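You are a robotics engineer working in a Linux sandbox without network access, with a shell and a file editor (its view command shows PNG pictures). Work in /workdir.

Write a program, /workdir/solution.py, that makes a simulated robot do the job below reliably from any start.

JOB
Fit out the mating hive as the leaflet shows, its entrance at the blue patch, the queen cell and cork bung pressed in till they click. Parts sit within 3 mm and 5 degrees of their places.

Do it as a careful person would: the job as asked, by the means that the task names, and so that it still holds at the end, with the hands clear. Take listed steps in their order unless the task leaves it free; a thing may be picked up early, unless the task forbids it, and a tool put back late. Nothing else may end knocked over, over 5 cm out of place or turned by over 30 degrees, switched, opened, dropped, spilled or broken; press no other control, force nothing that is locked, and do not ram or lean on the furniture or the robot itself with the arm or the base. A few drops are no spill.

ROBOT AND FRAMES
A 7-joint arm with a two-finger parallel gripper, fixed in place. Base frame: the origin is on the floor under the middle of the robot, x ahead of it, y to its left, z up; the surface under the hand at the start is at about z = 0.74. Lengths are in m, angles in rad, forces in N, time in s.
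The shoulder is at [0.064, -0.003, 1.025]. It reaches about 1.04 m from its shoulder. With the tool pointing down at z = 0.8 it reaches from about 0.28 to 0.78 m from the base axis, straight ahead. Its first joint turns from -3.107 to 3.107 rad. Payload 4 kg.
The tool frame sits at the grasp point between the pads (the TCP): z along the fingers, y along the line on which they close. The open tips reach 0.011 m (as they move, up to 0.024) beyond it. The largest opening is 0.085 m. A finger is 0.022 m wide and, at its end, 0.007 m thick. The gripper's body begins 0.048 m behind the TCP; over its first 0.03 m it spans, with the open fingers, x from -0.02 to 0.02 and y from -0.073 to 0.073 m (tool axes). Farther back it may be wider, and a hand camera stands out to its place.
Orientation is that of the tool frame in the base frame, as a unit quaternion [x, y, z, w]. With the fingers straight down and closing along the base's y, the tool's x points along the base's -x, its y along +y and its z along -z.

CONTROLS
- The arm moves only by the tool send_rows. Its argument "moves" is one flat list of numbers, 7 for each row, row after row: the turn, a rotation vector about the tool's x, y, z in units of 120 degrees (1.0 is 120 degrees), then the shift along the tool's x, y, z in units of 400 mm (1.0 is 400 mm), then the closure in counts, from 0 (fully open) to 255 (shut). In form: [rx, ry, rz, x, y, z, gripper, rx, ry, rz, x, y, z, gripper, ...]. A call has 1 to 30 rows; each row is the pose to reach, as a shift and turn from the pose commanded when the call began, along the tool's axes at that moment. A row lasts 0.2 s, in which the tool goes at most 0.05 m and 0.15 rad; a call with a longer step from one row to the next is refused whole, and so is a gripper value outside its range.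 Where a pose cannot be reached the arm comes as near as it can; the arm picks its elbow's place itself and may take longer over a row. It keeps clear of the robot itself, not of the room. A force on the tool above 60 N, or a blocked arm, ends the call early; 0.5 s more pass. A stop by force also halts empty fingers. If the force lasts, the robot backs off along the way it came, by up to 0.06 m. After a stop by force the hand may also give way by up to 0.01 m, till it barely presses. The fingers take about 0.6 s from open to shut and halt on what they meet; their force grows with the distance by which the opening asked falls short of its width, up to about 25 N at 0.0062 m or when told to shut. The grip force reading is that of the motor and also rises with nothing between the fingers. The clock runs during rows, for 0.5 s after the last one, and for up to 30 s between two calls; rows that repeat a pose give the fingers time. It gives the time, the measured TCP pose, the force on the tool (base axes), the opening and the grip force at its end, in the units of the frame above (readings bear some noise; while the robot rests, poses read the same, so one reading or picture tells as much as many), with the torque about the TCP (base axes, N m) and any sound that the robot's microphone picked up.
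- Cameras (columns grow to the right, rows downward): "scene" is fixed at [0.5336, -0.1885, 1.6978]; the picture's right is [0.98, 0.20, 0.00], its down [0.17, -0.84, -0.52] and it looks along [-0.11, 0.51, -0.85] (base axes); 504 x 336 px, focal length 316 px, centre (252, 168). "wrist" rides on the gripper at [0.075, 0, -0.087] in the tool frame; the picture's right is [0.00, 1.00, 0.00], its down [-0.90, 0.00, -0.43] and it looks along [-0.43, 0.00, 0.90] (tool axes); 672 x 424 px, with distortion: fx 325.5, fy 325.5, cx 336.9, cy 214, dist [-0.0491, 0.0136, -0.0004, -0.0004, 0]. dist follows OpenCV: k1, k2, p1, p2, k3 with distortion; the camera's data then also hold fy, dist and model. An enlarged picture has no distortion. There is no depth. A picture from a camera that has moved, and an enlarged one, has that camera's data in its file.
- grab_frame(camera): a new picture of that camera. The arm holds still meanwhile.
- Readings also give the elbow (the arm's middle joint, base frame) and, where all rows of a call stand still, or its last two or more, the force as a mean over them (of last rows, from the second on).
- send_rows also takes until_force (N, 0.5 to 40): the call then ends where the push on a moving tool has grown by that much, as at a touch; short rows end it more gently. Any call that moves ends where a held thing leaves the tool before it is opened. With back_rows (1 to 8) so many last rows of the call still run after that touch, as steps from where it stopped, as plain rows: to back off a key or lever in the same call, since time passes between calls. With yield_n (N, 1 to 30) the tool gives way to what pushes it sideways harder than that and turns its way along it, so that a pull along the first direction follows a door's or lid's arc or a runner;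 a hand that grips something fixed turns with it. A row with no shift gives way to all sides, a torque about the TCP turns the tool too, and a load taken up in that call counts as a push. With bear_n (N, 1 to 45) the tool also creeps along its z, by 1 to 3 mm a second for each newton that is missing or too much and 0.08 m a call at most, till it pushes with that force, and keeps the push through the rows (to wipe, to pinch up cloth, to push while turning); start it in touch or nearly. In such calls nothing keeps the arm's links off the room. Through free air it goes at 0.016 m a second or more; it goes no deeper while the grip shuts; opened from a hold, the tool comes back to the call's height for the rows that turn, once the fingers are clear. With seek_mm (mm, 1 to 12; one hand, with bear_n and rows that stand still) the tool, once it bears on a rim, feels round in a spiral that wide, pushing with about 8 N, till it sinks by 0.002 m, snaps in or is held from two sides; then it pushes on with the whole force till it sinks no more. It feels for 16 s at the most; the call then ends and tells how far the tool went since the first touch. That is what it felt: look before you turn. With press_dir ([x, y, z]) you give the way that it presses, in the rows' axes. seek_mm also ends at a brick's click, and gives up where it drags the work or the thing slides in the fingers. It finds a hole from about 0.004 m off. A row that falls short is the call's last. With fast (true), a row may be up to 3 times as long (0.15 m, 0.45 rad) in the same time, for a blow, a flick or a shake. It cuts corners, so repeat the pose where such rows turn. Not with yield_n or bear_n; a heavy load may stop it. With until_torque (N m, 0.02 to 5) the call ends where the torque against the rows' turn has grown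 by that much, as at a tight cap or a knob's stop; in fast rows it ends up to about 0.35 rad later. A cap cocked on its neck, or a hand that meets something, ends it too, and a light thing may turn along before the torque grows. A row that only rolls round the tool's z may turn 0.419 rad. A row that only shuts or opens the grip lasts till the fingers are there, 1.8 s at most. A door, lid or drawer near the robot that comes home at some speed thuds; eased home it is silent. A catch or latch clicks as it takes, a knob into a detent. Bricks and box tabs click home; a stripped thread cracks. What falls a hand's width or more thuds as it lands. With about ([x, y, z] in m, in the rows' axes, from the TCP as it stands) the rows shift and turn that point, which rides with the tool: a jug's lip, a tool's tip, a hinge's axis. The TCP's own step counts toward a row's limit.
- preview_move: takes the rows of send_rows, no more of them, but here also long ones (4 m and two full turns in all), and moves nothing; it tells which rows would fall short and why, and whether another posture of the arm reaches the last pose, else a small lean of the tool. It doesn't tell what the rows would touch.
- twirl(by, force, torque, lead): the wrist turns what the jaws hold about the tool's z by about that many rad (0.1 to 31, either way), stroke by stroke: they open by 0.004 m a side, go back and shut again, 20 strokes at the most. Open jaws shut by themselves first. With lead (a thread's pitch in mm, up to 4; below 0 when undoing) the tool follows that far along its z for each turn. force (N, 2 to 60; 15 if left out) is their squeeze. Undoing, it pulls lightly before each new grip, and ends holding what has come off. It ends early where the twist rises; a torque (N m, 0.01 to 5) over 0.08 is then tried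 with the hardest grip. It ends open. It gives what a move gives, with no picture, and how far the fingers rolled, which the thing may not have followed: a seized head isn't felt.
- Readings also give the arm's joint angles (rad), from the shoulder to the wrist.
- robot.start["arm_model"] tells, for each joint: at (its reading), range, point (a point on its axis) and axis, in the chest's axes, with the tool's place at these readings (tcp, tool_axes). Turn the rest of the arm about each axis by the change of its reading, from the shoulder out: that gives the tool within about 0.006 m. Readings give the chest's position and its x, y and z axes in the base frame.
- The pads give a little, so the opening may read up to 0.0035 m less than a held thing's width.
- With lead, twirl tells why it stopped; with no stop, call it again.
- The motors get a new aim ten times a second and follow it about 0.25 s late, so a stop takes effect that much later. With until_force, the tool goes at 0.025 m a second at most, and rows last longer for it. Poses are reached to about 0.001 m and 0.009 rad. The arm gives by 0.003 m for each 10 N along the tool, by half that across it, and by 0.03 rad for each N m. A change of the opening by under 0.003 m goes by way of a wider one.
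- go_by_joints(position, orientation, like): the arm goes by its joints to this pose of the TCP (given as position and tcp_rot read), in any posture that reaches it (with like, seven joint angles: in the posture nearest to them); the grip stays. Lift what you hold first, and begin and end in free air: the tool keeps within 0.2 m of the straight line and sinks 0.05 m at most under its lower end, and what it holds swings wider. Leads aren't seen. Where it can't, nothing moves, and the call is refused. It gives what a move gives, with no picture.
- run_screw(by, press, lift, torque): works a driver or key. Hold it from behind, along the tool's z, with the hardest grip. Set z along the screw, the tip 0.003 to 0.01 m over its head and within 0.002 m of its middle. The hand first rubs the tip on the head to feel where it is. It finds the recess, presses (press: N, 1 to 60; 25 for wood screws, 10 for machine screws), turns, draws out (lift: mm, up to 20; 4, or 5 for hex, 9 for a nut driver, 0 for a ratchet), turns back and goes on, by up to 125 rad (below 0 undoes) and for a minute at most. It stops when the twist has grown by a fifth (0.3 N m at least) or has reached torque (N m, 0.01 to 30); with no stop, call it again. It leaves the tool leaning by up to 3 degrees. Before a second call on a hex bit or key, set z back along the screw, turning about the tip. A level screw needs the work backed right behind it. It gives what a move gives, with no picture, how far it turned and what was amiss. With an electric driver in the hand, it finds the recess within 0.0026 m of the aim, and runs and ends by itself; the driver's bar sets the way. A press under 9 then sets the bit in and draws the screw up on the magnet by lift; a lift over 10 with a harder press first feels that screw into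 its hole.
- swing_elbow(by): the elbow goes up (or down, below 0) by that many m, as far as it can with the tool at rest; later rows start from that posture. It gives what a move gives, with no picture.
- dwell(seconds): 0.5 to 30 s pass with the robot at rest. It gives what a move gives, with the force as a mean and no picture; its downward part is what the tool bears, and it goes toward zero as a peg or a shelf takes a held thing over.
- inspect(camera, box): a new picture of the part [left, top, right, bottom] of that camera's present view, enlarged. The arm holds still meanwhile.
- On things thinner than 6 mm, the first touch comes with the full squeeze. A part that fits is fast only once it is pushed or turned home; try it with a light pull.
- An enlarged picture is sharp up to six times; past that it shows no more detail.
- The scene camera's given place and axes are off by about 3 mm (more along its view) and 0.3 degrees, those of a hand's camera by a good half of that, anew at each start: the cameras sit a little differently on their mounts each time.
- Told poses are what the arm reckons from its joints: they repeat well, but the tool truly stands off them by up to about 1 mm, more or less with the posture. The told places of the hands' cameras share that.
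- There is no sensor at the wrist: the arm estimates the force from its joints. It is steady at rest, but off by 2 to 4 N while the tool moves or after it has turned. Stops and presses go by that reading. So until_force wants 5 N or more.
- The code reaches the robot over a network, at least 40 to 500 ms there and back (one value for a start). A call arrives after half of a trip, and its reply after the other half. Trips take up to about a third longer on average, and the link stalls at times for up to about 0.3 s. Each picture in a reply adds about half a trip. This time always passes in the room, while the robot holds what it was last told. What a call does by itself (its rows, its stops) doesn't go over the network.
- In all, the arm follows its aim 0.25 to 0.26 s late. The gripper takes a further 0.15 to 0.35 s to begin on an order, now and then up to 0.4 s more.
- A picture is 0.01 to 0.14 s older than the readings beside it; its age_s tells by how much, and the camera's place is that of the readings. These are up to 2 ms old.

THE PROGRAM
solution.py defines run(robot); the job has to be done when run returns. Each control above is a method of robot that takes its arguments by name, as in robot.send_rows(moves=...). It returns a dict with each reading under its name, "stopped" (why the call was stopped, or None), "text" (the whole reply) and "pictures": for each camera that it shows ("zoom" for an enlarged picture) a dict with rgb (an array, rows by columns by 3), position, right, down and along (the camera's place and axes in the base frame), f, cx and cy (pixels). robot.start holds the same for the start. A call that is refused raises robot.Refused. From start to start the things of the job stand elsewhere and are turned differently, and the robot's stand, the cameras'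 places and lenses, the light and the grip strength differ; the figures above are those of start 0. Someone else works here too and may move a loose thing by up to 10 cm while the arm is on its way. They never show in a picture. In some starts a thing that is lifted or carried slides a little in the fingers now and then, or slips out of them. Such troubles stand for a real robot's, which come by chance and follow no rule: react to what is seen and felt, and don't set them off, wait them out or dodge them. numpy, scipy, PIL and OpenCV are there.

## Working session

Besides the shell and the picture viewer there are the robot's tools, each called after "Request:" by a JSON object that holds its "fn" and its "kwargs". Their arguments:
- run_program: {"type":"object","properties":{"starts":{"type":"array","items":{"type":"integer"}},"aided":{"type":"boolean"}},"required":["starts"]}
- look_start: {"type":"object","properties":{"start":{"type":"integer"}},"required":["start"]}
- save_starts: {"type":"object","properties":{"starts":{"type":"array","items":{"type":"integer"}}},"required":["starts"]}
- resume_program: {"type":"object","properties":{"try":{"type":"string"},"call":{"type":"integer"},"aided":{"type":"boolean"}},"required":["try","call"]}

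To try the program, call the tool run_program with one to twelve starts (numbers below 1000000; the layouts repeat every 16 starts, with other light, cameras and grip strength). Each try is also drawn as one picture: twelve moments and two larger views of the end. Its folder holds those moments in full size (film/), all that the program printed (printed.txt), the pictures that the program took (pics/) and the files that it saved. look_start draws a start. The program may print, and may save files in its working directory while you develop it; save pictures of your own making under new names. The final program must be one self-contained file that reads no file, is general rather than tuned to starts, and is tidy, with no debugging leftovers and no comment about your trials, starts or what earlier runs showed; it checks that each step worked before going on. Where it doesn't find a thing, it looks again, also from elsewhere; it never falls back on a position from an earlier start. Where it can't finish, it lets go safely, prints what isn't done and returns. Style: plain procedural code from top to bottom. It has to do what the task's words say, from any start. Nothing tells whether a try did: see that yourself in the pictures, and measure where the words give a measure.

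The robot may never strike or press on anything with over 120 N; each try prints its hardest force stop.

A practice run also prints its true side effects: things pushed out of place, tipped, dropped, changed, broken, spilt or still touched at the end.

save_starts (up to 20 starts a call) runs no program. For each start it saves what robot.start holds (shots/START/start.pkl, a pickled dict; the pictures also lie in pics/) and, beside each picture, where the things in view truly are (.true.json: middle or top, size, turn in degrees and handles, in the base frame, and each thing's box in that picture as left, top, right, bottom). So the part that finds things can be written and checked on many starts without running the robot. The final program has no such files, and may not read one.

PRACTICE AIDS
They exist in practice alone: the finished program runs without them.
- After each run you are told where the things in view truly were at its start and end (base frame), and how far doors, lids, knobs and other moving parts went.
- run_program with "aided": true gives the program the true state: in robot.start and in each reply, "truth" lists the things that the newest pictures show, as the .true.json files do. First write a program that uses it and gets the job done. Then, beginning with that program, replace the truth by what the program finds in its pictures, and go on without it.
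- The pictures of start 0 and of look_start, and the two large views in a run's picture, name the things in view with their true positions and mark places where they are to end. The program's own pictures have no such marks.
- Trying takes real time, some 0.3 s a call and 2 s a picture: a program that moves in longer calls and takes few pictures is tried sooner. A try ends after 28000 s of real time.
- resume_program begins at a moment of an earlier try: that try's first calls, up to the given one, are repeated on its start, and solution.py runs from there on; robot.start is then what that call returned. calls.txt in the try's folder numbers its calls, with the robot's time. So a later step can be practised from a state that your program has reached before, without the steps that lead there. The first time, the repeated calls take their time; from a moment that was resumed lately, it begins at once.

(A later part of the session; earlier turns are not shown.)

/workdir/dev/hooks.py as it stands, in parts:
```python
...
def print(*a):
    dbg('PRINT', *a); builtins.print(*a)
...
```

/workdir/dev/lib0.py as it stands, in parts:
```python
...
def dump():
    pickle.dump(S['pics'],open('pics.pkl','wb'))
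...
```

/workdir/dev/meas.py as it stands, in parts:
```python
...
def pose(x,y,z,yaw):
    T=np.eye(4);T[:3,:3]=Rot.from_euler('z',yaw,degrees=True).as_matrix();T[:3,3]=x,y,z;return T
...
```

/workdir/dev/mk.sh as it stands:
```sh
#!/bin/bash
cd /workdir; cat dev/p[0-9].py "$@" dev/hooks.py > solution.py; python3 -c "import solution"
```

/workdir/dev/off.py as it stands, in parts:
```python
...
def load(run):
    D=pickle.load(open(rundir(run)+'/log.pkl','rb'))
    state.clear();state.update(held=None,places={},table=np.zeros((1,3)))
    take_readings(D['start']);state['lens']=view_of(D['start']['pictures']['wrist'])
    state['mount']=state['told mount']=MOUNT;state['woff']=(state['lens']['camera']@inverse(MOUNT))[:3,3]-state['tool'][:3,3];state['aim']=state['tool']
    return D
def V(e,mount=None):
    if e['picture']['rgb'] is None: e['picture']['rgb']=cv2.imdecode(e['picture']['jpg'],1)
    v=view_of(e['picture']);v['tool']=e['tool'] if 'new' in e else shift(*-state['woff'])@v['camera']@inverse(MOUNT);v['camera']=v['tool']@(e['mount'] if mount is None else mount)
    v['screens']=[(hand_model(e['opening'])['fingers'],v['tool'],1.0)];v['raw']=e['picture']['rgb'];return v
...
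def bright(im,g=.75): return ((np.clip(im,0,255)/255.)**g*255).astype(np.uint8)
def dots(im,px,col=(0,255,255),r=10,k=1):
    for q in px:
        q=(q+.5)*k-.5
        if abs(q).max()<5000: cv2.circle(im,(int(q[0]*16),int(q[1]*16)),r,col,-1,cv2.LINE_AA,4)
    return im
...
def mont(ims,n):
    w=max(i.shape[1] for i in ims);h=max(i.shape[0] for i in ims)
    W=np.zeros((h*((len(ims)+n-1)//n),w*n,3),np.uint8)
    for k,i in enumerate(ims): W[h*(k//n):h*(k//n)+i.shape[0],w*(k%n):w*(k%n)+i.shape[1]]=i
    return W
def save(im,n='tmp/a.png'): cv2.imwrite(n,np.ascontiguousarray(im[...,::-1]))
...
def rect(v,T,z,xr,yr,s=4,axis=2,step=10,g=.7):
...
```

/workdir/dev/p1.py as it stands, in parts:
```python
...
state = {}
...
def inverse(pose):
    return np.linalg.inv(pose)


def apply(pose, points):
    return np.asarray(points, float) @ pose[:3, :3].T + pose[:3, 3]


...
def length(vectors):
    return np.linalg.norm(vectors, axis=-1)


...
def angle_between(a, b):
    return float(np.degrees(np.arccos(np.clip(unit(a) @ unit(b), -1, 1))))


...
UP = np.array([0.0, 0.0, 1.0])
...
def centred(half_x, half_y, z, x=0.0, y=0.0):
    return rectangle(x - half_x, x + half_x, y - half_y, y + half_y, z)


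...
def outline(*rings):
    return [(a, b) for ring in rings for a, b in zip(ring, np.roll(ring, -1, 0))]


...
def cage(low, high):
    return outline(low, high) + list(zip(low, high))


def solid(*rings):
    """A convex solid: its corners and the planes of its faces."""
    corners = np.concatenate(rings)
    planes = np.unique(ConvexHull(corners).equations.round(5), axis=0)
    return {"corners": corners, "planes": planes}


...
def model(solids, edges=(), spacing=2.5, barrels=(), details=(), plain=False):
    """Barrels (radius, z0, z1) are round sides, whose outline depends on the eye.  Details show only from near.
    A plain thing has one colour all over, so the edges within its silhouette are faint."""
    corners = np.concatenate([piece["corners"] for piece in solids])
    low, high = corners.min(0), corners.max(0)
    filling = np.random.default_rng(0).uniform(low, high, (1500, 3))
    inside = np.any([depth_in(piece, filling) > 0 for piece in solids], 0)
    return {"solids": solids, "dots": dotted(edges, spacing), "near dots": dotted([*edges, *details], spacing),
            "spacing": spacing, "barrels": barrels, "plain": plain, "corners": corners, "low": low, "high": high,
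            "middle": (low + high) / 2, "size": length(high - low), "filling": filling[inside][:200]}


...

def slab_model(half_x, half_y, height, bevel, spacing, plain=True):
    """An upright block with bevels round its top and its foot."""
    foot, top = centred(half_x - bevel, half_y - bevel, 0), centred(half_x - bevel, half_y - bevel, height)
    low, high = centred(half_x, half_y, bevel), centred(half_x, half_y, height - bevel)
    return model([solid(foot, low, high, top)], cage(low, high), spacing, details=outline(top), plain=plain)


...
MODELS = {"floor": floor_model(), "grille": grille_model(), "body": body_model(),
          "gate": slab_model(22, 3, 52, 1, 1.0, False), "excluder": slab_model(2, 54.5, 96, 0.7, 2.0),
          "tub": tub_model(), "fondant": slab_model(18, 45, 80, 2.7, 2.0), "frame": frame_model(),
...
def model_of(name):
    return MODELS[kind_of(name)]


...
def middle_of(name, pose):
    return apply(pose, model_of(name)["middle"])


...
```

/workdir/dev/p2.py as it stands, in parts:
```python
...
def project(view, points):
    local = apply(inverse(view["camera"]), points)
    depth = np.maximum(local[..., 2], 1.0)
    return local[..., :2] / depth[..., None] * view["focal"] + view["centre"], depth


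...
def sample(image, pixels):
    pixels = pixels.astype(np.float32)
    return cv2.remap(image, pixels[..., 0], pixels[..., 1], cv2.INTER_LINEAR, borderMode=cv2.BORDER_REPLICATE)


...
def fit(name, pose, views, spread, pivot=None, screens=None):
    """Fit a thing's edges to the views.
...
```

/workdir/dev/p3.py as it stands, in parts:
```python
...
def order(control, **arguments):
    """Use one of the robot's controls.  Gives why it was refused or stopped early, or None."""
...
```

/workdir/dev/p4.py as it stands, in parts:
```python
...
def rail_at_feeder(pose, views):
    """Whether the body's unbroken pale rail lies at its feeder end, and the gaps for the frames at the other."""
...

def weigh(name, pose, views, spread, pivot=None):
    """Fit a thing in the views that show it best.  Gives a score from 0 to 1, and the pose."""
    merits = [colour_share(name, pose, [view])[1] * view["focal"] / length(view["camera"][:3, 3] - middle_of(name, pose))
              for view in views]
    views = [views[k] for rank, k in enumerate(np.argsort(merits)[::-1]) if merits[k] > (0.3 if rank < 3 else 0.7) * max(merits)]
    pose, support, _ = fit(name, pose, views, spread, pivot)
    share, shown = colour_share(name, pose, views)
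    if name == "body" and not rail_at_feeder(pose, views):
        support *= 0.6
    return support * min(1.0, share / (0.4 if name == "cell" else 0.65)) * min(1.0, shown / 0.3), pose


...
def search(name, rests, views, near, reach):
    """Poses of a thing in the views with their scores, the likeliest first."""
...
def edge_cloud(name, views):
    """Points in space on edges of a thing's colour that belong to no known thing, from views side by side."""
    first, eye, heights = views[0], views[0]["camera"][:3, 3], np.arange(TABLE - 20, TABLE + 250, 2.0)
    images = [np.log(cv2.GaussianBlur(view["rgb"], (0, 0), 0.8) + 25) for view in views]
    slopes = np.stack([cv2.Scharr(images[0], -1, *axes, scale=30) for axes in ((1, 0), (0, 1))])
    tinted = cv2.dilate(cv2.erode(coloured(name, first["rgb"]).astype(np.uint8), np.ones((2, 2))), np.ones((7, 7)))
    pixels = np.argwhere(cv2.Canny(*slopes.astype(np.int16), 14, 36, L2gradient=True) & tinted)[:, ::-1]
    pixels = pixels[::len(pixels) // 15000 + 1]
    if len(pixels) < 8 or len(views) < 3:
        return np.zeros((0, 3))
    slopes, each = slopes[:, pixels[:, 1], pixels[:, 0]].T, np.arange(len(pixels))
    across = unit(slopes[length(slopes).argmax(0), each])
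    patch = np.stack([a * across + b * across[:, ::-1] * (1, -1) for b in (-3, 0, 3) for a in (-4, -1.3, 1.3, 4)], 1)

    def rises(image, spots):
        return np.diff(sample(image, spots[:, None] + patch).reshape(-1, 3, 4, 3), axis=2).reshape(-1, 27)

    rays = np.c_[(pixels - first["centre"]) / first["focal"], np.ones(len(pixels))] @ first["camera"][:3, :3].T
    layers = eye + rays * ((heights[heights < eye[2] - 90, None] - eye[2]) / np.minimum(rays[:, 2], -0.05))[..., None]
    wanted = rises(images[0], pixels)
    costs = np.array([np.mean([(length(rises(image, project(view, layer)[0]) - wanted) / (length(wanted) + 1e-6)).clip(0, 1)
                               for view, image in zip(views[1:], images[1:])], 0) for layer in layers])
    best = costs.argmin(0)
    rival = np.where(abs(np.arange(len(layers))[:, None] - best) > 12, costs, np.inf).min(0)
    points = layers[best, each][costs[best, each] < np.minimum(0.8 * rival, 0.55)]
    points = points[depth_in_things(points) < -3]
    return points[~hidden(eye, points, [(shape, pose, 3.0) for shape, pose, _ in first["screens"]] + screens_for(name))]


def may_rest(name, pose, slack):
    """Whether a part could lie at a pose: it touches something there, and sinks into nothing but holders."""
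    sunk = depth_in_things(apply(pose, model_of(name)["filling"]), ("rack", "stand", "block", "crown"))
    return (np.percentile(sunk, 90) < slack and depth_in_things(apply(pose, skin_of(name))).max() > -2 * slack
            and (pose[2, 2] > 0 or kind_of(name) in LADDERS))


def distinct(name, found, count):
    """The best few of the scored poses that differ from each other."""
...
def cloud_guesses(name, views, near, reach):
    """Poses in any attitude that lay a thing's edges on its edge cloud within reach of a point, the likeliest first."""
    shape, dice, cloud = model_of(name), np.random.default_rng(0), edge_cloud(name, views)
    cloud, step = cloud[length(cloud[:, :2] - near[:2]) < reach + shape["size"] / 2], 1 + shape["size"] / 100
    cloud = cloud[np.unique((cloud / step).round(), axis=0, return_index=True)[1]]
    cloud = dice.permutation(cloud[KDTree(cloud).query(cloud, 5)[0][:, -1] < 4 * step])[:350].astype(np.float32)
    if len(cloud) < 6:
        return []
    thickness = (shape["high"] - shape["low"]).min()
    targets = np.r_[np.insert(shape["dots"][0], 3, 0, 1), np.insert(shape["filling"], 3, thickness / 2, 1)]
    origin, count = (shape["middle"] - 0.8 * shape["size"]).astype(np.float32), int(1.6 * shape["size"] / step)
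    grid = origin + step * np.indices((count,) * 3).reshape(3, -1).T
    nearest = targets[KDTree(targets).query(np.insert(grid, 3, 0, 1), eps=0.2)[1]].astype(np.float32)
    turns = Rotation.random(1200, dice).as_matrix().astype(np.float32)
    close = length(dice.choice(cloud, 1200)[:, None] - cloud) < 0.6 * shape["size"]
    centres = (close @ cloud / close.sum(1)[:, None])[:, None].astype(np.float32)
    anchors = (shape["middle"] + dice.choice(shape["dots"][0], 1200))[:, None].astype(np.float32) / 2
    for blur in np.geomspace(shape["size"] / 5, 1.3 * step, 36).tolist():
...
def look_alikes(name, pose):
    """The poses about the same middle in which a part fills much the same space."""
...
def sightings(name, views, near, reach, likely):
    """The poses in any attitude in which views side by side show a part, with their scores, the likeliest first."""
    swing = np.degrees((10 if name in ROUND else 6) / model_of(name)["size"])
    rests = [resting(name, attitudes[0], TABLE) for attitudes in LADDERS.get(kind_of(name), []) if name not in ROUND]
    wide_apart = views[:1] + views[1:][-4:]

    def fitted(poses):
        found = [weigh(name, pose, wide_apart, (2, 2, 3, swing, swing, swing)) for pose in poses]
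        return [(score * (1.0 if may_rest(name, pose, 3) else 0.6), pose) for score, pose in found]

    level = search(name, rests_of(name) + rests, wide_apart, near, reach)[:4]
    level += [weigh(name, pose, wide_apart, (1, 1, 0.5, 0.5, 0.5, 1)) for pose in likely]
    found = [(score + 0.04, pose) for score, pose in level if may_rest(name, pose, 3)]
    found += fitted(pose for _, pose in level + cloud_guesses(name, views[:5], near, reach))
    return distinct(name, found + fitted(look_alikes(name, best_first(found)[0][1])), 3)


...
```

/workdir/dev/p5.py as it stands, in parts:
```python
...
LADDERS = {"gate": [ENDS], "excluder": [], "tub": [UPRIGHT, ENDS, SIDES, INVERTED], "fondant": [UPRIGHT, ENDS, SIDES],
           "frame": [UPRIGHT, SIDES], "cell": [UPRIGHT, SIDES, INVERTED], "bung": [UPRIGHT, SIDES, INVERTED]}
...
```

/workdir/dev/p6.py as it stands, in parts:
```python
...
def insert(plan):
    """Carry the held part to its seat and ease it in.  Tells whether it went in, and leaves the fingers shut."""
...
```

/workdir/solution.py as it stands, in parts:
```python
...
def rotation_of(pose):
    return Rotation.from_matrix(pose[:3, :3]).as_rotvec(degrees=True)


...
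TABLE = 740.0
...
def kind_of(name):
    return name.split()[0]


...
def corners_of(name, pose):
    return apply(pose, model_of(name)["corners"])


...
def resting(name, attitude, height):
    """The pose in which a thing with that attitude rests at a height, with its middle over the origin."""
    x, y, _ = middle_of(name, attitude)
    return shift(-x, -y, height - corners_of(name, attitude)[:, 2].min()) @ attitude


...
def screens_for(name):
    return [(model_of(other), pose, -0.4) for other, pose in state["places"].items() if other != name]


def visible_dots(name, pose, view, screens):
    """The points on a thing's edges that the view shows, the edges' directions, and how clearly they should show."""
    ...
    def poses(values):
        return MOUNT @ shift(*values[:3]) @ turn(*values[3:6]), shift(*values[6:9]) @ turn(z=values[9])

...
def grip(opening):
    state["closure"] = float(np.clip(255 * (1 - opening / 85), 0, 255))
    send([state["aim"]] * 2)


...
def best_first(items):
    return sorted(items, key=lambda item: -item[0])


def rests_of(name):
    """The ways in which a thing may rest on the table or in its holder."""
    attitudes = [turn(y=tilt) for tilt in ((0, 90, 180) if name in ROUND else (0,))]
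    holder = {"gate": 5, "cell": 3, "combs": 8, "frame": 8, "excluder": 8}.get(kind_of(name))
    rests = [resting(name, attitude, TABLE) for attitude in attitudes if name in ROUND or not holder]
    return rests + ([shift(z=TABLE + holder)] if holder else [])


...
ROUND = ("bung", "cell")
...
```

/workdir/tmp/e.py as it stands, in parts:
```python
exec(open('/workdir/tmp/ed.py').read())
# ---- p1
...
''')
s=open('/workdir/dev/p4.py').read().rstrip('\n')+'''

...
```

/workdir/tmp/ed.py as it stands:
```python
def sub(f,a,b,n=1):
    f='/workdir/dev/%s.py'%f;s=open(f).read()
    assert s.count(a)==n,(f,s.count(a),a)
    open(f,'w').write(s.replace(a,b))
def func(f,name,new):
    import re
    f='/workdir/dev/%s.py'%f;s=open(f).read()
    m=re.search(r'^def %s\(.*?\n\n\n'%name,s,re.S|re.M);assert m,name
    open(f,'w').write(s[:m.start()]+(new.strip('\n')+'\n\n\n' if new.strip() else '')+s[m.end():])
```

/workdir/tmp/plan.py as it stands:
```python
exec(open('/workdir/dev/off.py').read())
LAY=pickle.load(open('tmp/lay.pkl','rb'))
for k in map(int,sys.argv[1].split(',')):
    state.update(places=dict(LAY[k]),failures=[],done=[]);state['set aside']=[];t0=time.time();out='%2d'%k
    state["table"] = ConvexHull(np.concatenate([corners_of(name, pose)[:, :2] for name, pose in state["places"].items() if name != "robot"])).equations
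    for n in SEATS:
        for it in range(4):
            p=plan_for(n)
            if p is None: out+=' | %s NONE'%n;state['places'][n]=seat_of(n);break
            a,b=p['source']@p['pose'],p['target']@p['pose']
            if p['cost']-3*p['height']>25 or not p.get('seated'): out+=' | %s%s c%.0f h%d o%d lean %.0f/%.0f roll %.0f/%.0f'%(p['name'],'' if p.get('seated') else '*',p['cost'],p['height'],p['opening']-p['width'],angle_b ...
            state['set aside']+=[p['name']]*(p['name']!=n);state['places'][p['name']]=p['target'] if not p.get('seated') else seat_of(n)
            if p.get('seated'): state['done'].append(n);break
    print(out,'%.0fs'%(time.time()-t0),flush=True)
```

```bash
cd /workdir && export OMP_NUM_THREADS=1 OPENBLAS_NUM_THREADS=1 && (python3 tmp/plan.py 0,1,2,3,4,5,6,7,8,9,10,11,12,13,14,15 > tmp/o1.txt 2>&1 &) ; cat > tmp/t4.py <<'EOF'
exec(open('/workdir/dev/off.py').read())
def dbg(*a): pass
C=pickle.load(open('tmp/drops.pkl','rb'));load('018_start70');ims=[];solved={};R={}
for k in eval(sys.argv[1]):
    c=C[k];n=c['name'];vs=[V(e) for e in c['es'][:5]];state['places']={n:p for n,p in c['es'][0]['places'].items() if not n.startswith('block ')}
    state['places'].update(solved.get(c['run'],{}));state['places'].pop(n,None)
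    if n in('grille','body'): state['places'].pop('body',None)
    tc=np.array(c['truth']['centre'])*1000
    t0=time.time();F=sightings(n,vs,middle_of(n,c['pose']),220,[c['pose']]);t=time.time()-t0
    print(k,n,'tilt',c['truth']['tilt'],'%.0fs'%t,' | '.join('%.2f d%.0f t%.0f'%(s,length(middle_of(n,p)-tc),angle_between(p[:3,2],UP)) for s,p in F[:3]),flush=True)
    if F and length(middle_of(n,F[0][1])-tc)<15: solved.setdefault(c['run'],{})[n]=F[0][1];R[k]=(F[0][1],dict(state['places']))
pickle.dump(R,open('tmp/dropfit.pkl','wb'))
EOF
timeout 570 python3 tmp/t4.py "range(35)"; cat tmp/o1.txt
```

```text
0 excluder tilt 27 14s 0.57 d3 t25 | 0.44 d5 t87 | 0.33 d145 t6
1 fondant tilt 90 14s 0.66 d2 t90 | 0.48 d8 t93 | 0.41 d7 t86
2 gate tilt 90 8s 0.84 d4 t89 | 0.54 d7 t87 | 0.37 d38 t0
3 grille tilt 4 14s 0.48 d8 t1 | 0.45 d21 t5 | 0.41 d22 t2
4 body tilt 4 28s 0.59 d1 t4 | 0.38 d54 t4 | 0.33 d11 t4
5 excluder tilt 87 11s 0.56 d16 t88 | 0.53 d14 t93 | 0.51 d23 t73
6 fondant tilt 11 14s 0.72 d2 t169 | 0.61 d9 t101 | 0.53 d7 t99
7 frame 2 tilt 86 15s 0.60 d2 t86 | 0.55 d4 t91 | 0.53 d4 t75
8 crown tilt 58 13s 0.60 d1 t59 | 0.54 d2 t58 | 0.21 d286 t0
9 cell tilt 68 12s 0.44 d6 t90 | 0.43 d4 t72 | 0.37 d12 t6
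10 gate tilt 90 8s 0.50 d1 t89 | 0.49 d3 t81 | 0.49 d4 t102
11 excluder tilt 90 15s 0.87 d2 t91 | 0.60 d11 t90 | 0.57 d11 t91
12 fondant tilt 90 12s 0.29 d62 t87 | 0.27 d64 t167 | 0.24 d57 t88
13 frame 2 tilt 33 17s 0.60 d1 t32 | 0.43 d14 t20 | 0.35 d11 t147
14 crown tilt 10 15s 0.78 d1 t10 | 0.69 d2 t10 | 0.47 d57 t10
15 cell tilt 165 13s 0.33 d14 t90 | 0.33 d4 t180 | 0.33 d11 t135
16 gate tilt 90 6s 0.63 d5 t91 | 0.60 d5 t143 | 0.36 d17 t90
17 gate tilt 90 8s 0.72 d4 t84 | 0.70 d2 t90 | 0.58 d5 t91
18 excluder tilt 92 12s 0.48 d2 t89 | 0.37 d7 t96 | 0.21 d6 t85
19 tub tilt 90 18s 0.35 d959 t89 | 0.32 d1008 t90 | 0.32 d961 t77
20 frame 1 tilt 99 18s 0.14 d825 t5 | 0.12 d823 t5 | 0.12 d823 t173
21 cell tilt 180 11s 0.44 d2 t180 | 0.38 d2 t155 | 0.37 d3 t30
22 bung tilt 0 14s 0.60 d2 t1 | 0.48 d5 t18 | 0.48 d3 t17
23 roof tilt 0 11s 0.93 d3 t0 | 0.75 d27 t0 | 0.70 d41 t0
24 grille tilt 11 9s 0.53 d31 t6 | 0.40 d10 t19 | 0.38 d21 t12
25 body tilt 1 28s 0.46 d2 t1 | 0.39 d16 t1 | 0.38 d44 t1
26 tub tilt 78 22s 0.94 d1 t100 | 0.49 d130 t180 | 0.49 d21 t87
27 fondant tilt 90 15s 0.68 d12 t176 | 0.63 d3 t92 | 0.58 d5 t87
28 frame 2 tilt 33 15s 0.68 d4 t34 | 0.46 d8 t24 | 0.44 d9 t37
29 frame 4 tilt 0 14s 0.89 d1 t0 | 0.51 d23 t2 | 0.33 d14 t22
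30 tub tilt 0 15s 0.41 d214 t180 | 0.40 d229 t180 | 0.39 d208 t180
31 fondant tilt 90 14s 0.27 d150 t89 | 0.21 d143 t90 | 0.14 d124 t90
32 frame 2 tilt 0 14s 0.36 d297 t90 | 0.36 d273 t90 | 0.35 d287 t90
33 frame 4 tilt 94 13s 0.64 d9 t88 | 0.63 d371 t1 | 0.61 d2 t96
34 gate tilt 90 5s 0.84 d3 t96 | 0.83 d1 t90 | 0.71 d5 t86
 0 13s
 1 | cell* c60 h0 o9 lean 48/42 roll -86/-86 | cell c56 h0 o14 lean 34/56 roll -82/3 35s
 2 | gate c28 h0 o14 lean 16/16 roll -11/170 | cell* c67 h0 o5 lean 48/42 roll 97/81 | cell c57 h0 o14 lean 34/56 roll 77/31 39s
 3 | bung* c14 h0 o14 lean 8/8 roll -4/0 | cell* c88 h0 o5 lean 56/34 roll 9/61 | cell c56 h0 o14 lean 42/48 roll -114/-1 51s
 4 | body c51 h0 o14 lean 24/24 roll -1/10 | cell c41 h0 o5 lean 24/24 roll 18/3 39s
 5 | gate c28 h0 o14 lean 16/16 roll -11/170 14s
 6 18s
 7 | body c34 h0 o14 lean 8/8 roll -11/92 20s
 8 | gate c30 h0 o14 lean 16/16 roll 1/178 | cell* c57 h0 o14 lean 40/50 roll -7/91 | cell c56 h0 o14 lean 42/48 roll 87/-3 39s
 9 13s
10 | fondant* c1 h0 o14 lean 0/0 roll -34/-2 | gate c30 h0 o14 lean 16/16 roll 1/178 22s
11 14s
12 18s
13 11s
14 | fondant* c0 h0 o14 lean 0/0 roll 6/0 | gate c29 h0 o14 lean 16/16 roll -9/171 24s
15 | cell* c41 h0 o9 lean 0/0 roll 64/-2 | cell c55 h0 o14 lean 42/48 roll 83/-2 49s
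```

```bash
cd /workdir && export OMP_NUM_THREADS=1 OPENBLAS_NUM_THREADS=1 && python3 - <<'EOF'
exec(open('/workdir/tmp/ed.py').read())
sub('p4','thickness = (shape["high"] - shape["low"]).min()','thickness = np.ptp(shape["solids"][0]["corners"], axis=0).min()')
exec(open('/workdir/dev/off.py').read())
C=pickle.load(open('tmp/drops.pkl','rb'));load('018_start70');R=pickle.load(open('tmp/dropfit.pkl','rb'));ims=[]
for k in (30,32,33,24,5,12):
    c=C[k];n=c['name'];vs=[V(e) for e in c['es'][:5]];state['places']={n:p for n,p in c['es'][0]['places'].items() if not n.startswith('block ')};state['places'].pop(n,None)
    if n in('grille','body'): state['places'].pop('body',None)
    tc=np.array(c['truth']['centre'])*1000
    cl=edge_cloud(n,vs);G=cloud_guesses(n,vs,middle_of(n,c['pose']),220)
    print(k,n,len(cl),(length(cl-tc)<model_of(n)['size']/2+3).sum(),[(round(g),round(length(middle_of(n,p)-tc))) for g,p in G])
    im=np.ascontiguousarray(bright(vs[0]['raw']));dots(im,project(vs[0],cl)[0],(255,0,0),r=8);ims.append(cv2.resize(im,None,fx=.75,fy=.75))
for k in (2,17,34):
    c=C[k];p,state['places']=R[k];v=V(c['es'][5]);p=fit('gate',p,[v],(2,2,2,3,3,3))[0]
    s=np.sign(apply(inverse(p),v['camera'][:3,3])[1])
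    ims.append(rect(v,p,3*s,(-28,28),(-4,56),s=5.3,axis=1))
save(mont(ims,3))
EOF
```

```text
30 tub 2237 343 [(44, 300), (42, 294), (42, 296), (41, 272), (39, 311), (39, 270), (38, 291), (38, 294)]
32 frame 2 3233 375 [(41, 283), (41, 292), (38, 274), (38, 275), (37, 297), (37, 261), (36, 274), (36, 276)]
33 frame 4 2115 415 [(72, 372), (65, 372), (64, 372), (64, 372), (63, 370), (61, 374), (58, 370), (54, 2)]
24 grille 1414 835 [(92, 8), (90, 5), (89, 8), (88, 8), (84, 9), (84, 5), (82, 6), (81, 12)]
5 excluder 2497 1424 [(102, 28), (101, 22), (100, 21), (100, 25), (98, 21), (98, 18), (98, 9), (97, 18)]
12 fondant 282 121 [(37, 4), (34, 9), (32, 67), (30, 64), (28, 34), (26, 41), (24, 46)]
```

View /workdir/tmp/a.png

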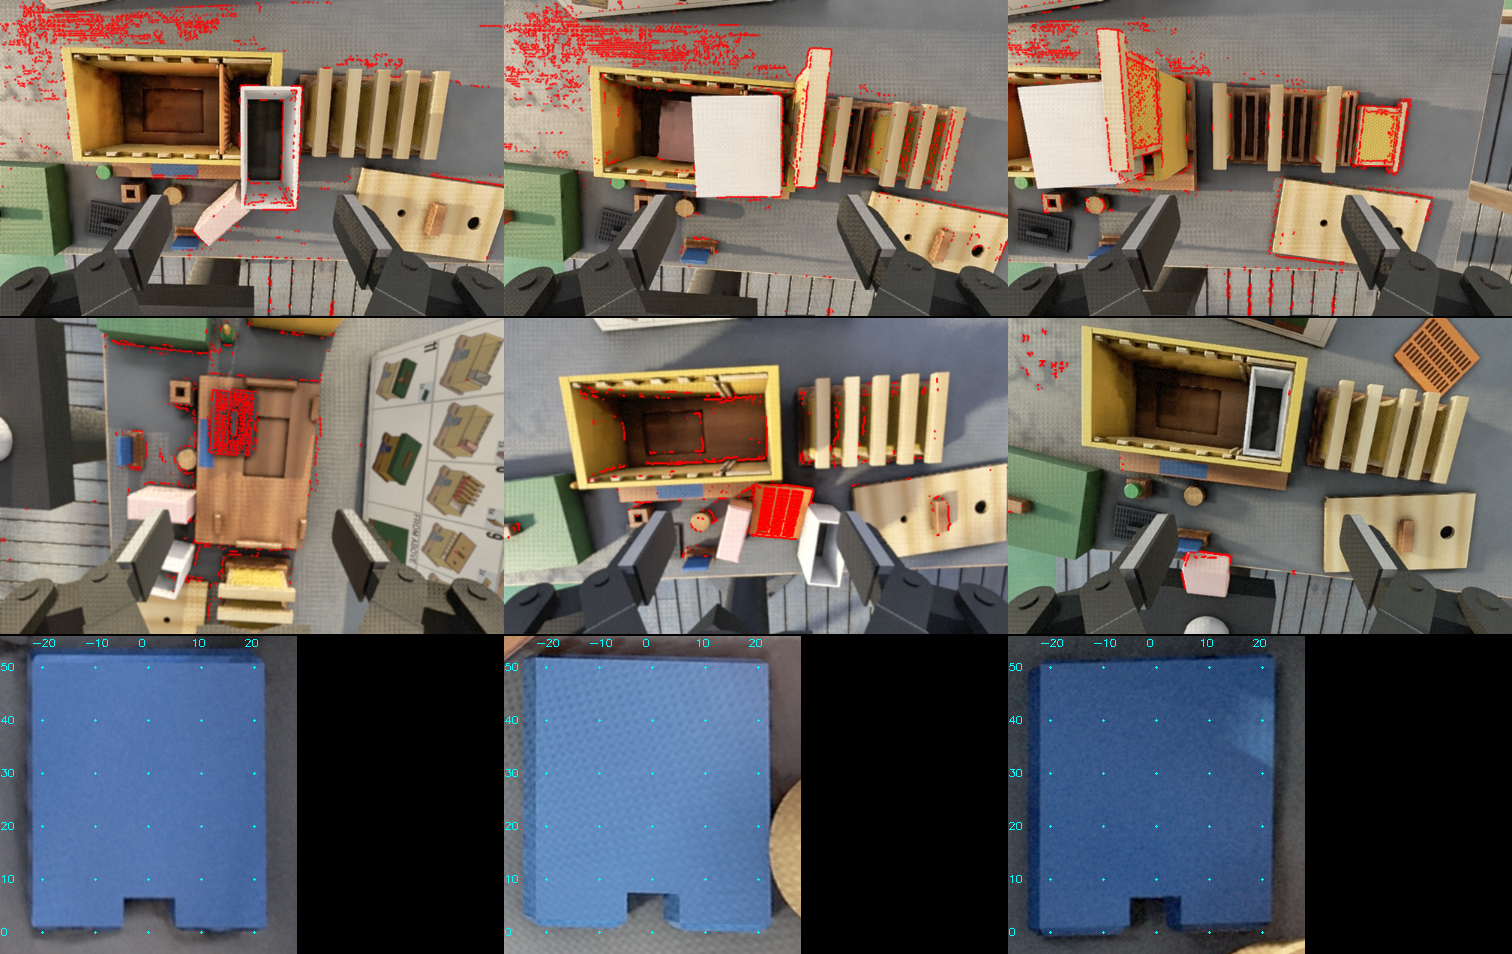

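```bash
cd /workdir && export OMP_NUM_THREADS=1 OPENBLAS_NUM_THREADS=1 && cat > tmp/t5.py <<'EOF'
exec(open('/workdir/dev/off.py').read())
import re
src=re.search(r'^def edge_cloud\(.*?\n\n\n',open('dev/p4.py').read(),re.S|re.M).group(0)
C=pickle.load(open('tmp/drops.pkl','rb'));load('018_start70')
for k in (0,1,2,4,7,8,9,12,13,15,21,22,24,26,27,28,30,32,33):
    c=C[k];n=c['name'];vs=[V(e) for e in c['es'][:5]];state['places']={n:p for n,p in c['es'][0]['places'].items() if not n.startswith('block ')};state['places'].pop(n,None)
    if n in('grille','body'): state['places'].pop('body',None)
    tc=np.array(c['truth']['centre'])*1000;o=[]
    for a in ('14, 36','25, 70','35, 100','50, 120'):
        exec(src.replace('14, 36',a));cl=edge_cloud(n,vs);cl=cl[length((cl-middle_of(n,c['pose']))[:,:2])<220+model_of(n)['size']/2];g=(length(cl-tc)<model_of(n)['size']/2+3).sum();o.append('%4d/%-5d'%(g,len(cl)-g))
    print('%2d %-9s'%(k,n),*o)
EOF
python3 tmp/t5.py
```

```text
 0 excluder   990/1551   929/1156   918/927    905/834  
 1 fondant    304/304    254/178    254/167    254/163  
 2 gate       164/242    162/81     156/81     145/81   
 4 body      2864/419   2804/354   2731/330   2702/297  
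 7 frame 2    759/665    653/458    575/382    512/380  
 8 crown     2001/697   1397/589   1159/540   1023/505  
 9 cell       124/0      124/0      118/0      118/0    
12 fondant    101/26      78/21      78/21      78/21   
13 frame 2    442/921    387/750    282/689    282/667  
15 cell       114/141    114/137     99/121     99/62   
21 cell        98/27      92/25      86/17      84/15   
22 bung       290/983    282/802    208/627    139/599  
24 grille     835/520   1494/744    955/456    604/348  
26 tub        436/1489   365/1105   342/1018   338/951  
27 fondant    109/548    109/438    109/340    109/325  
28 frame 2    300/655    291/494    291/435    286/420  
30 tub        343/1047   599/492    591/447    552/348  
32 frame 2    375/1752   756/808    600/732    592/698  
33 frame 4    415/1243   704/1936   623/1546   569/1451 
```

```bash
cd /workdir && export OMP_NUM_THREADS=1 OPENBLAS_NUM_THREADS=1 && python3 - <<'EOF'
exec(open('/workdir/tmp/ed.py').read())
sub('p4','14, 36, L2gradient','30, 85, L2gradient')
sub('p4','[:350].astype','[:450].astype')
sub('p1','"filling": filling[inside][:200]}','"filling": filling[inside][:200],\n            "dense filling": filling[inside]}')
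sub('p4','np.insert(shape["filling"], 3, thickness / 2, 1)','np.insert(shape["dense filling"], 3, 0 if slotted else 5, 1)')
sub('p4','thickness = np.ptp(shape["solids"][0]["corners"], axis=0).min()','slotted = name in ("grille", "excluder")')
func('p1','slab_model','''
def slab_model(half_x, half_y, height, bevel, spacing, notch=()):
    """An upright block with bevels round its top and its foot."""
    foot, top = centred(half_x - bevel, half_y - bevel, 0), centred(half_x - bevel, half_y - bevel, height)
    low, high = centred(half_x, half_y, bevel), centred(half_x, half_y, height - bevel)
    cuts = [((x0, y, z0), (x1, y, z1)) for y in (-half_y, half_y) for (x0, z0), (x1, z1) in zip(notch, notch[1:])]
    return model([solid(foot, low, high, top)], cage(low, high) + cuts, spacing, details=outline(top, foot), plain=not notch)
''')
sub('p1','slab_model(22, 3, 52, 1, 1.0, False), "excluder"','slab_model(22, 3, 52, 1, 1.0, ((-5, 0), (-5, 6), (5, 6), (5, 0))),\n          "excluder"')
sub('p4','''    def fitted(poses):
        found = [weigh(name, pose, wide_apart, (2, 2, 3, swing, swing, swing)) for pose in poses]''','''    def fitted(poses, slack=1.0):
        found = [weigh(name, pose, wide_apart, slack * np.array([2, 2, 3, swing, swing, swing])) for pose in poses]''')
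sub('p4','''    return distinct(name, found + fitted(look''','''    found += fitted([pose for _, pose in distinct(name, found, 3)], 2.5)
    return distinct(name, found + fitted(look''')
sub('p4','''def weigh(name, pose, views, spread, pivot=None):''','''def notch_at_foot(pose, views):
    """Whether the gate's face looks more broken at its foot than at its top."""
    breaks = np.zeros(2)
    for view in views:
        face = 3 * np.sign(apply(inverse(pose), view["camera"][:3, 3])[1])
        spots = apply(pose, [[(x, face, z) for x in (-9, -2, 2, 9)] for z in (3, 49)])
        breaks += np.log(10 + sample(view["rgb"], project(view, spots)[0])).std(1).sum(1)
    return breaks[0] > breaks[1]


def weigh(name, pose, views, spread, pivot=None):''')
sub('p4','''    if name == "body" and not rail_at_feeder(pose, views):
''','''    if (name == "body" and not rail_at_feeder(pose, views)
            or name == "gate" and pose[2, 2] < 0.95 and not notch_at_foot(pose, views)):
''')
EOF
(python3 tmp/t4.py "range(17)" > tmp/o1.txt 2>&1 &) ; timeout 570 python3 tmp/t4.py "[17,18,21,22,23,24,25,26,27,28,29,30,32,33,34]" > tmp/o2.txt 2>&1; sleep 25; cat tmp/o1.txt tmp/o2.txt
```

```text
0 excluder tilt 27 10s 0.58 d4 t25 | 0.47 d11 t87 | 0.45 d5 t95
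1 fondant tilt 90 12s 0.66 d2 t90 | 0.48 d8 t93 | 0.41 d7 t86
2 gate tilt 90 6s 0.83 d4 t88 | 0.50 d7 t87 | 0.43 d35 t0
3 grille tilt 4 8s 0.48 d6 t5 | 0.47 d6 t7 | 0.46 d3 t4
4 body tilt 4 17s 0.59 d1 t4 | 0.32 d11 t4 | 0.29 d40 t0
5 excluder tilt 87 9s 0.67 d4 t88 | 0.57 d15 t90 | 0.56 d15 t92
6 fondant tilt 11 10s 0.73 d2 t169 | 0.54 d8 t103 | 0.46 d5 t172
7 frame 2 tilt 86 11s 0.65 d3 t86 | 0.58 d11 t90 | 0.54 d6 t87
8 crown tilt 58 10s 0.62 d1 t59 | 0.55 d2 t58 | 0.21 d286 t0
9 cell tilt 68 10s 0.44 d6 t90 | 0.43 d2 t73 | 0.42 d9 t7
10 gate tilt 90 5s 0.54 d7 t9 | 0.52 d5 t102 | 0.50 d3 t97
11 excluder tilt 90 8s 0.87 d2 t92 | 0.50 d7 t90 | 0.47 d11 t89
12 fondant tilt 90 8s 0.30 d61 t88 | 0.24 d57 t88 | 0.23 d61 t0
13 frame 2 tilt 33 14s 0.61 d4 t33 | 0.39 d8 t150 | 0.30 d3 t47
14 crown tilt 10 12s 0.78 d1 t10 | 0.69 d2 t10 | 0.34 d111 t0
15 cell tilt 165 10s 0.33 d10 t135 | 0.33 d14 t90 | 0.33 d4 t180
16 gate tilt 90 7s 0.75 d2 t89 | 0.64 d4 t29 | 0.36 d12 t4
17 gate tilt 90 5s 0.72 d2 t90 | 0.54 d4 t90 | 0.31 d76 t0
18 excluder tilt 92 9s 0.47 d2 t89 | 0.45 d14 t87 | 0.41 d74 t8
21 cell tilt 180 11s 0.44 d2 t180 | 0.38 d2 t155 | 0.37 d3 t30
22 bung tilt 0 12s 0.62 d2 t3 | 0.51 d1 t17 | 0.50 d5 t176
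23 roof tilt 0 8s 0.93 d3 t0 | 0.75 d27 t0 | 0.70 d41 t0
24 grille tilt 11 7s 0.43 d10 t16 | 0.37 d144 t20 | 0.36 d4 t10
25 body tilt 1 21s 0.46 d2 t1 | 0.35 d5 t1 | 0.26 d18 t2
26 tub tilt 78 15s 0.94 d2 t100 | 0.68 d4 t108 | 0.49 d130 t180
27 fondant tilt 90 13s 0.40 d19 t76 | 0.37 d240 t0 | 0.32 d18 t165
28 frame 2 tilt 33 13s 0.69 d1 t33 | 0.60 d5 t35 | 0.49 d6 t38
29 frame 4 tilt 0 10s 0.89 d1 t0 | 0.51 d23 t2 | 0.43 d216 t78
30 tub tilt 0 14s 0.82 d1 t180 | 0.62 d6 t92 | 0.60 d6 t92
32 frame 2 tilt 0 13s 0.70 d1 t1 | 0.47 d7 t8 | 0.43 d6 t9
33 frame 4 tilt 94 13s 0.64 d9 t88 | 0.61 d2 t96 | 0.47 d9 t90
34 gate tilt 90 6s 0.83 d1 t90 | 0.70 d4 t89 | 0.39 d35 t0
```

```bash
cd /workdir && export OMP_NUM_THREADS=1 OPENBLAS_NUM_THREADS=1 && python3 - <<'EOF'
exec(open('/workdir/tmp/ed.py').read())
func('p4','distinct','''
def distinct(name, found, count):
    """The best few findings that differ from each other; each begins with its merit and ends with its pose."""
    chosen = []
    for item in best_first(found):
        gaps = [length(corners_of(name, item[-1])[:, None] - corners_of(name, other[-1])).min(1).max() for other in chosen]
        if len(chosen) < count and item[0] > 0 and min(gaps, default=99) > 4 + model_of(name)["size"] / 25:
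            chosen.append(item)
    return chosen
''')
func('p4','sightings','''
def sightings(name, views, near, reach, likely):
    """The poses in any attitude in which views side by side show a part, with their scores.

    The pose that accounts for the most edges comes first.
    """
    swing = np.degrees((10 if name in ROUND else 6) / model_of(name)["size"])
    rests = [resting(name, attitudes[0], TABLE) for attitudes in LADDERS.get(kind_of(name), []) if name not in ROUND]
    wide_apart, spread = views[:1] + views[1:][-4:], np.array([2, 2, 3, swing, swing, swing])

    def judged(score, pose):
        score *= 1.0 if may_rest(name, pose, 3) else 0.6
        edges = sum(visible_dots(name, pose, view, screens_for(name))[2].sum() for view in wide_apart)
        return score * edges ** 0.4, score, pose

    level = search(name, rests_of(name) + rests, wide_apart, near, reach)[:4]
    level += [weigh(name, pose, wide_apart, (1, 1, 0.5, 0.5, 0.5, 1)) for pose in likely]
    found = [judged(1.06 * score, pose) for score, pose in level]
    found += [judged(*weigh(name, pose, wide_apart, spread)) for _, pose in level + cloud_guesses(name, views[:5], near, reach)]
    found += [judged(*weigh(name, pose, wide_apart, 2.5 * spread)) for _, _, pose in distinct(name, found, 3)]
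    found += [judged(*weigh(name, pose, wide_apart, spread)) for pose in look_alikes(name, best_first(found)[0][2])]
    return [(score, pose) for _, score, pose in distinct(name, found, 3)]
''')
EOF
cat > dev/e12.py <<'EOF'
# induced drops with real recovery
DROP = {'armed': None, 'rng': None}
P_DROP = dict(grille=.4, body=.25, gate=.5, excluder=.3, tub=.5, fondant=.5, frame=.3, crown=.4, cell=.5, bung=.5, roof=.3)
_send = send
def send(poses, **options):
    if DROP['armed'] is not None and state["held"] and not options:
        k = DROP['armed']
        if k >= len(poses) - 1:
            DROP['armed'] = max(0, k - len(poses)); return _send(poses, **options)
        DROP['armed'] = None
        moves = []; poses = (poses + poses[-1:] * 3)[:min(k, 26) + 3]
        for i, pose in enumerate(poses):
            step = inverse(state["aim"]) @ pose
            moves += [*(rotation_of(step) / 120), *(step[:3, 3] / 400), state["closure"] if i < len(poses) - 3 else max(0, 255 * (1 - (state["opening"] + 5) / 85))]
        order("send_rows", moves=[float(v) for v in moves])
        state["aim"] = poses[-1] if not state["reply"]["stopped"] else state["tool"]
        dbg('INDUCED', state["held"][0], k)
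        grip(0)
        return "lost"
    return _send(poses, **options)
_install = install
def install(name):
    if DROP['rng'] is None: DROP['rng'] = np.random.default_rng(int(state["robot"].start["pictures"]["wrist"]["rgb"].sum()))
    armed = DROP['rng'].random() < P_DROP[kind_of(name)]
    DROP['armed'] = int(DROP['rng'].integers(0, 20)) if armed else None
    ok = _install(name)
    dbg('RESULT', name, 'dropped' if armed and DROP['armed'] is None else 'plain', ok)
    if not ok: DROP.setdefault('bad', []).append(name)
    return ok or name in ('grille', 'gate', 'cell', 'bung') or kind_of(name) in ('excluder', 'fondant', 'frame') and (
        name not in state["places"] or abs(apply(inverse(state["places"]["body"]), middle_of(name, state["places"][name]))[:2] / (150, 90)).max() > 1)
EOF
dev/mk.sh dev/e12.py; python3 -m pyflakes solution.py 2>/dev/null | head; timeout 500 python3 tmp/t4.py "[9,10,15,21,24,27,30,33]"
```

```text
9 cell tilt 68 8s 0.44 d4 t81 | 0.36 d19 t93 | 0.35 d4 t58
10 gate tilt 90 6s 0.51 d3 t97 | 0.50 d2 t8 | 0.51 d5 t78
15 cell tilt 165 9s 0.33 d10 t135 | 0.30 d4 t180 | 0.32 d10 t29
21 cell tilt 180 12s 0.43 d2 t180 | 0.38 d2 t155 | 0.36 d3 t48
24 grille tilt 11 10s 0.43 d10 t16 | 0.39 d144 t20 | 0.36 d4 t10
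27 fondant tilt 90 14s 0.39 d243 t175 | 0.35 d240 t0 | 0.40 d199 t96
30 tub tilt 0 18s 0.71 d1 t0 | 0.62 d6 t92 | 0.38 d11 t13
33 frame 4 tilt 94 13s 0.61 d2 t96 | 0.64 d9 t88 | 0.47 d9 t90
```

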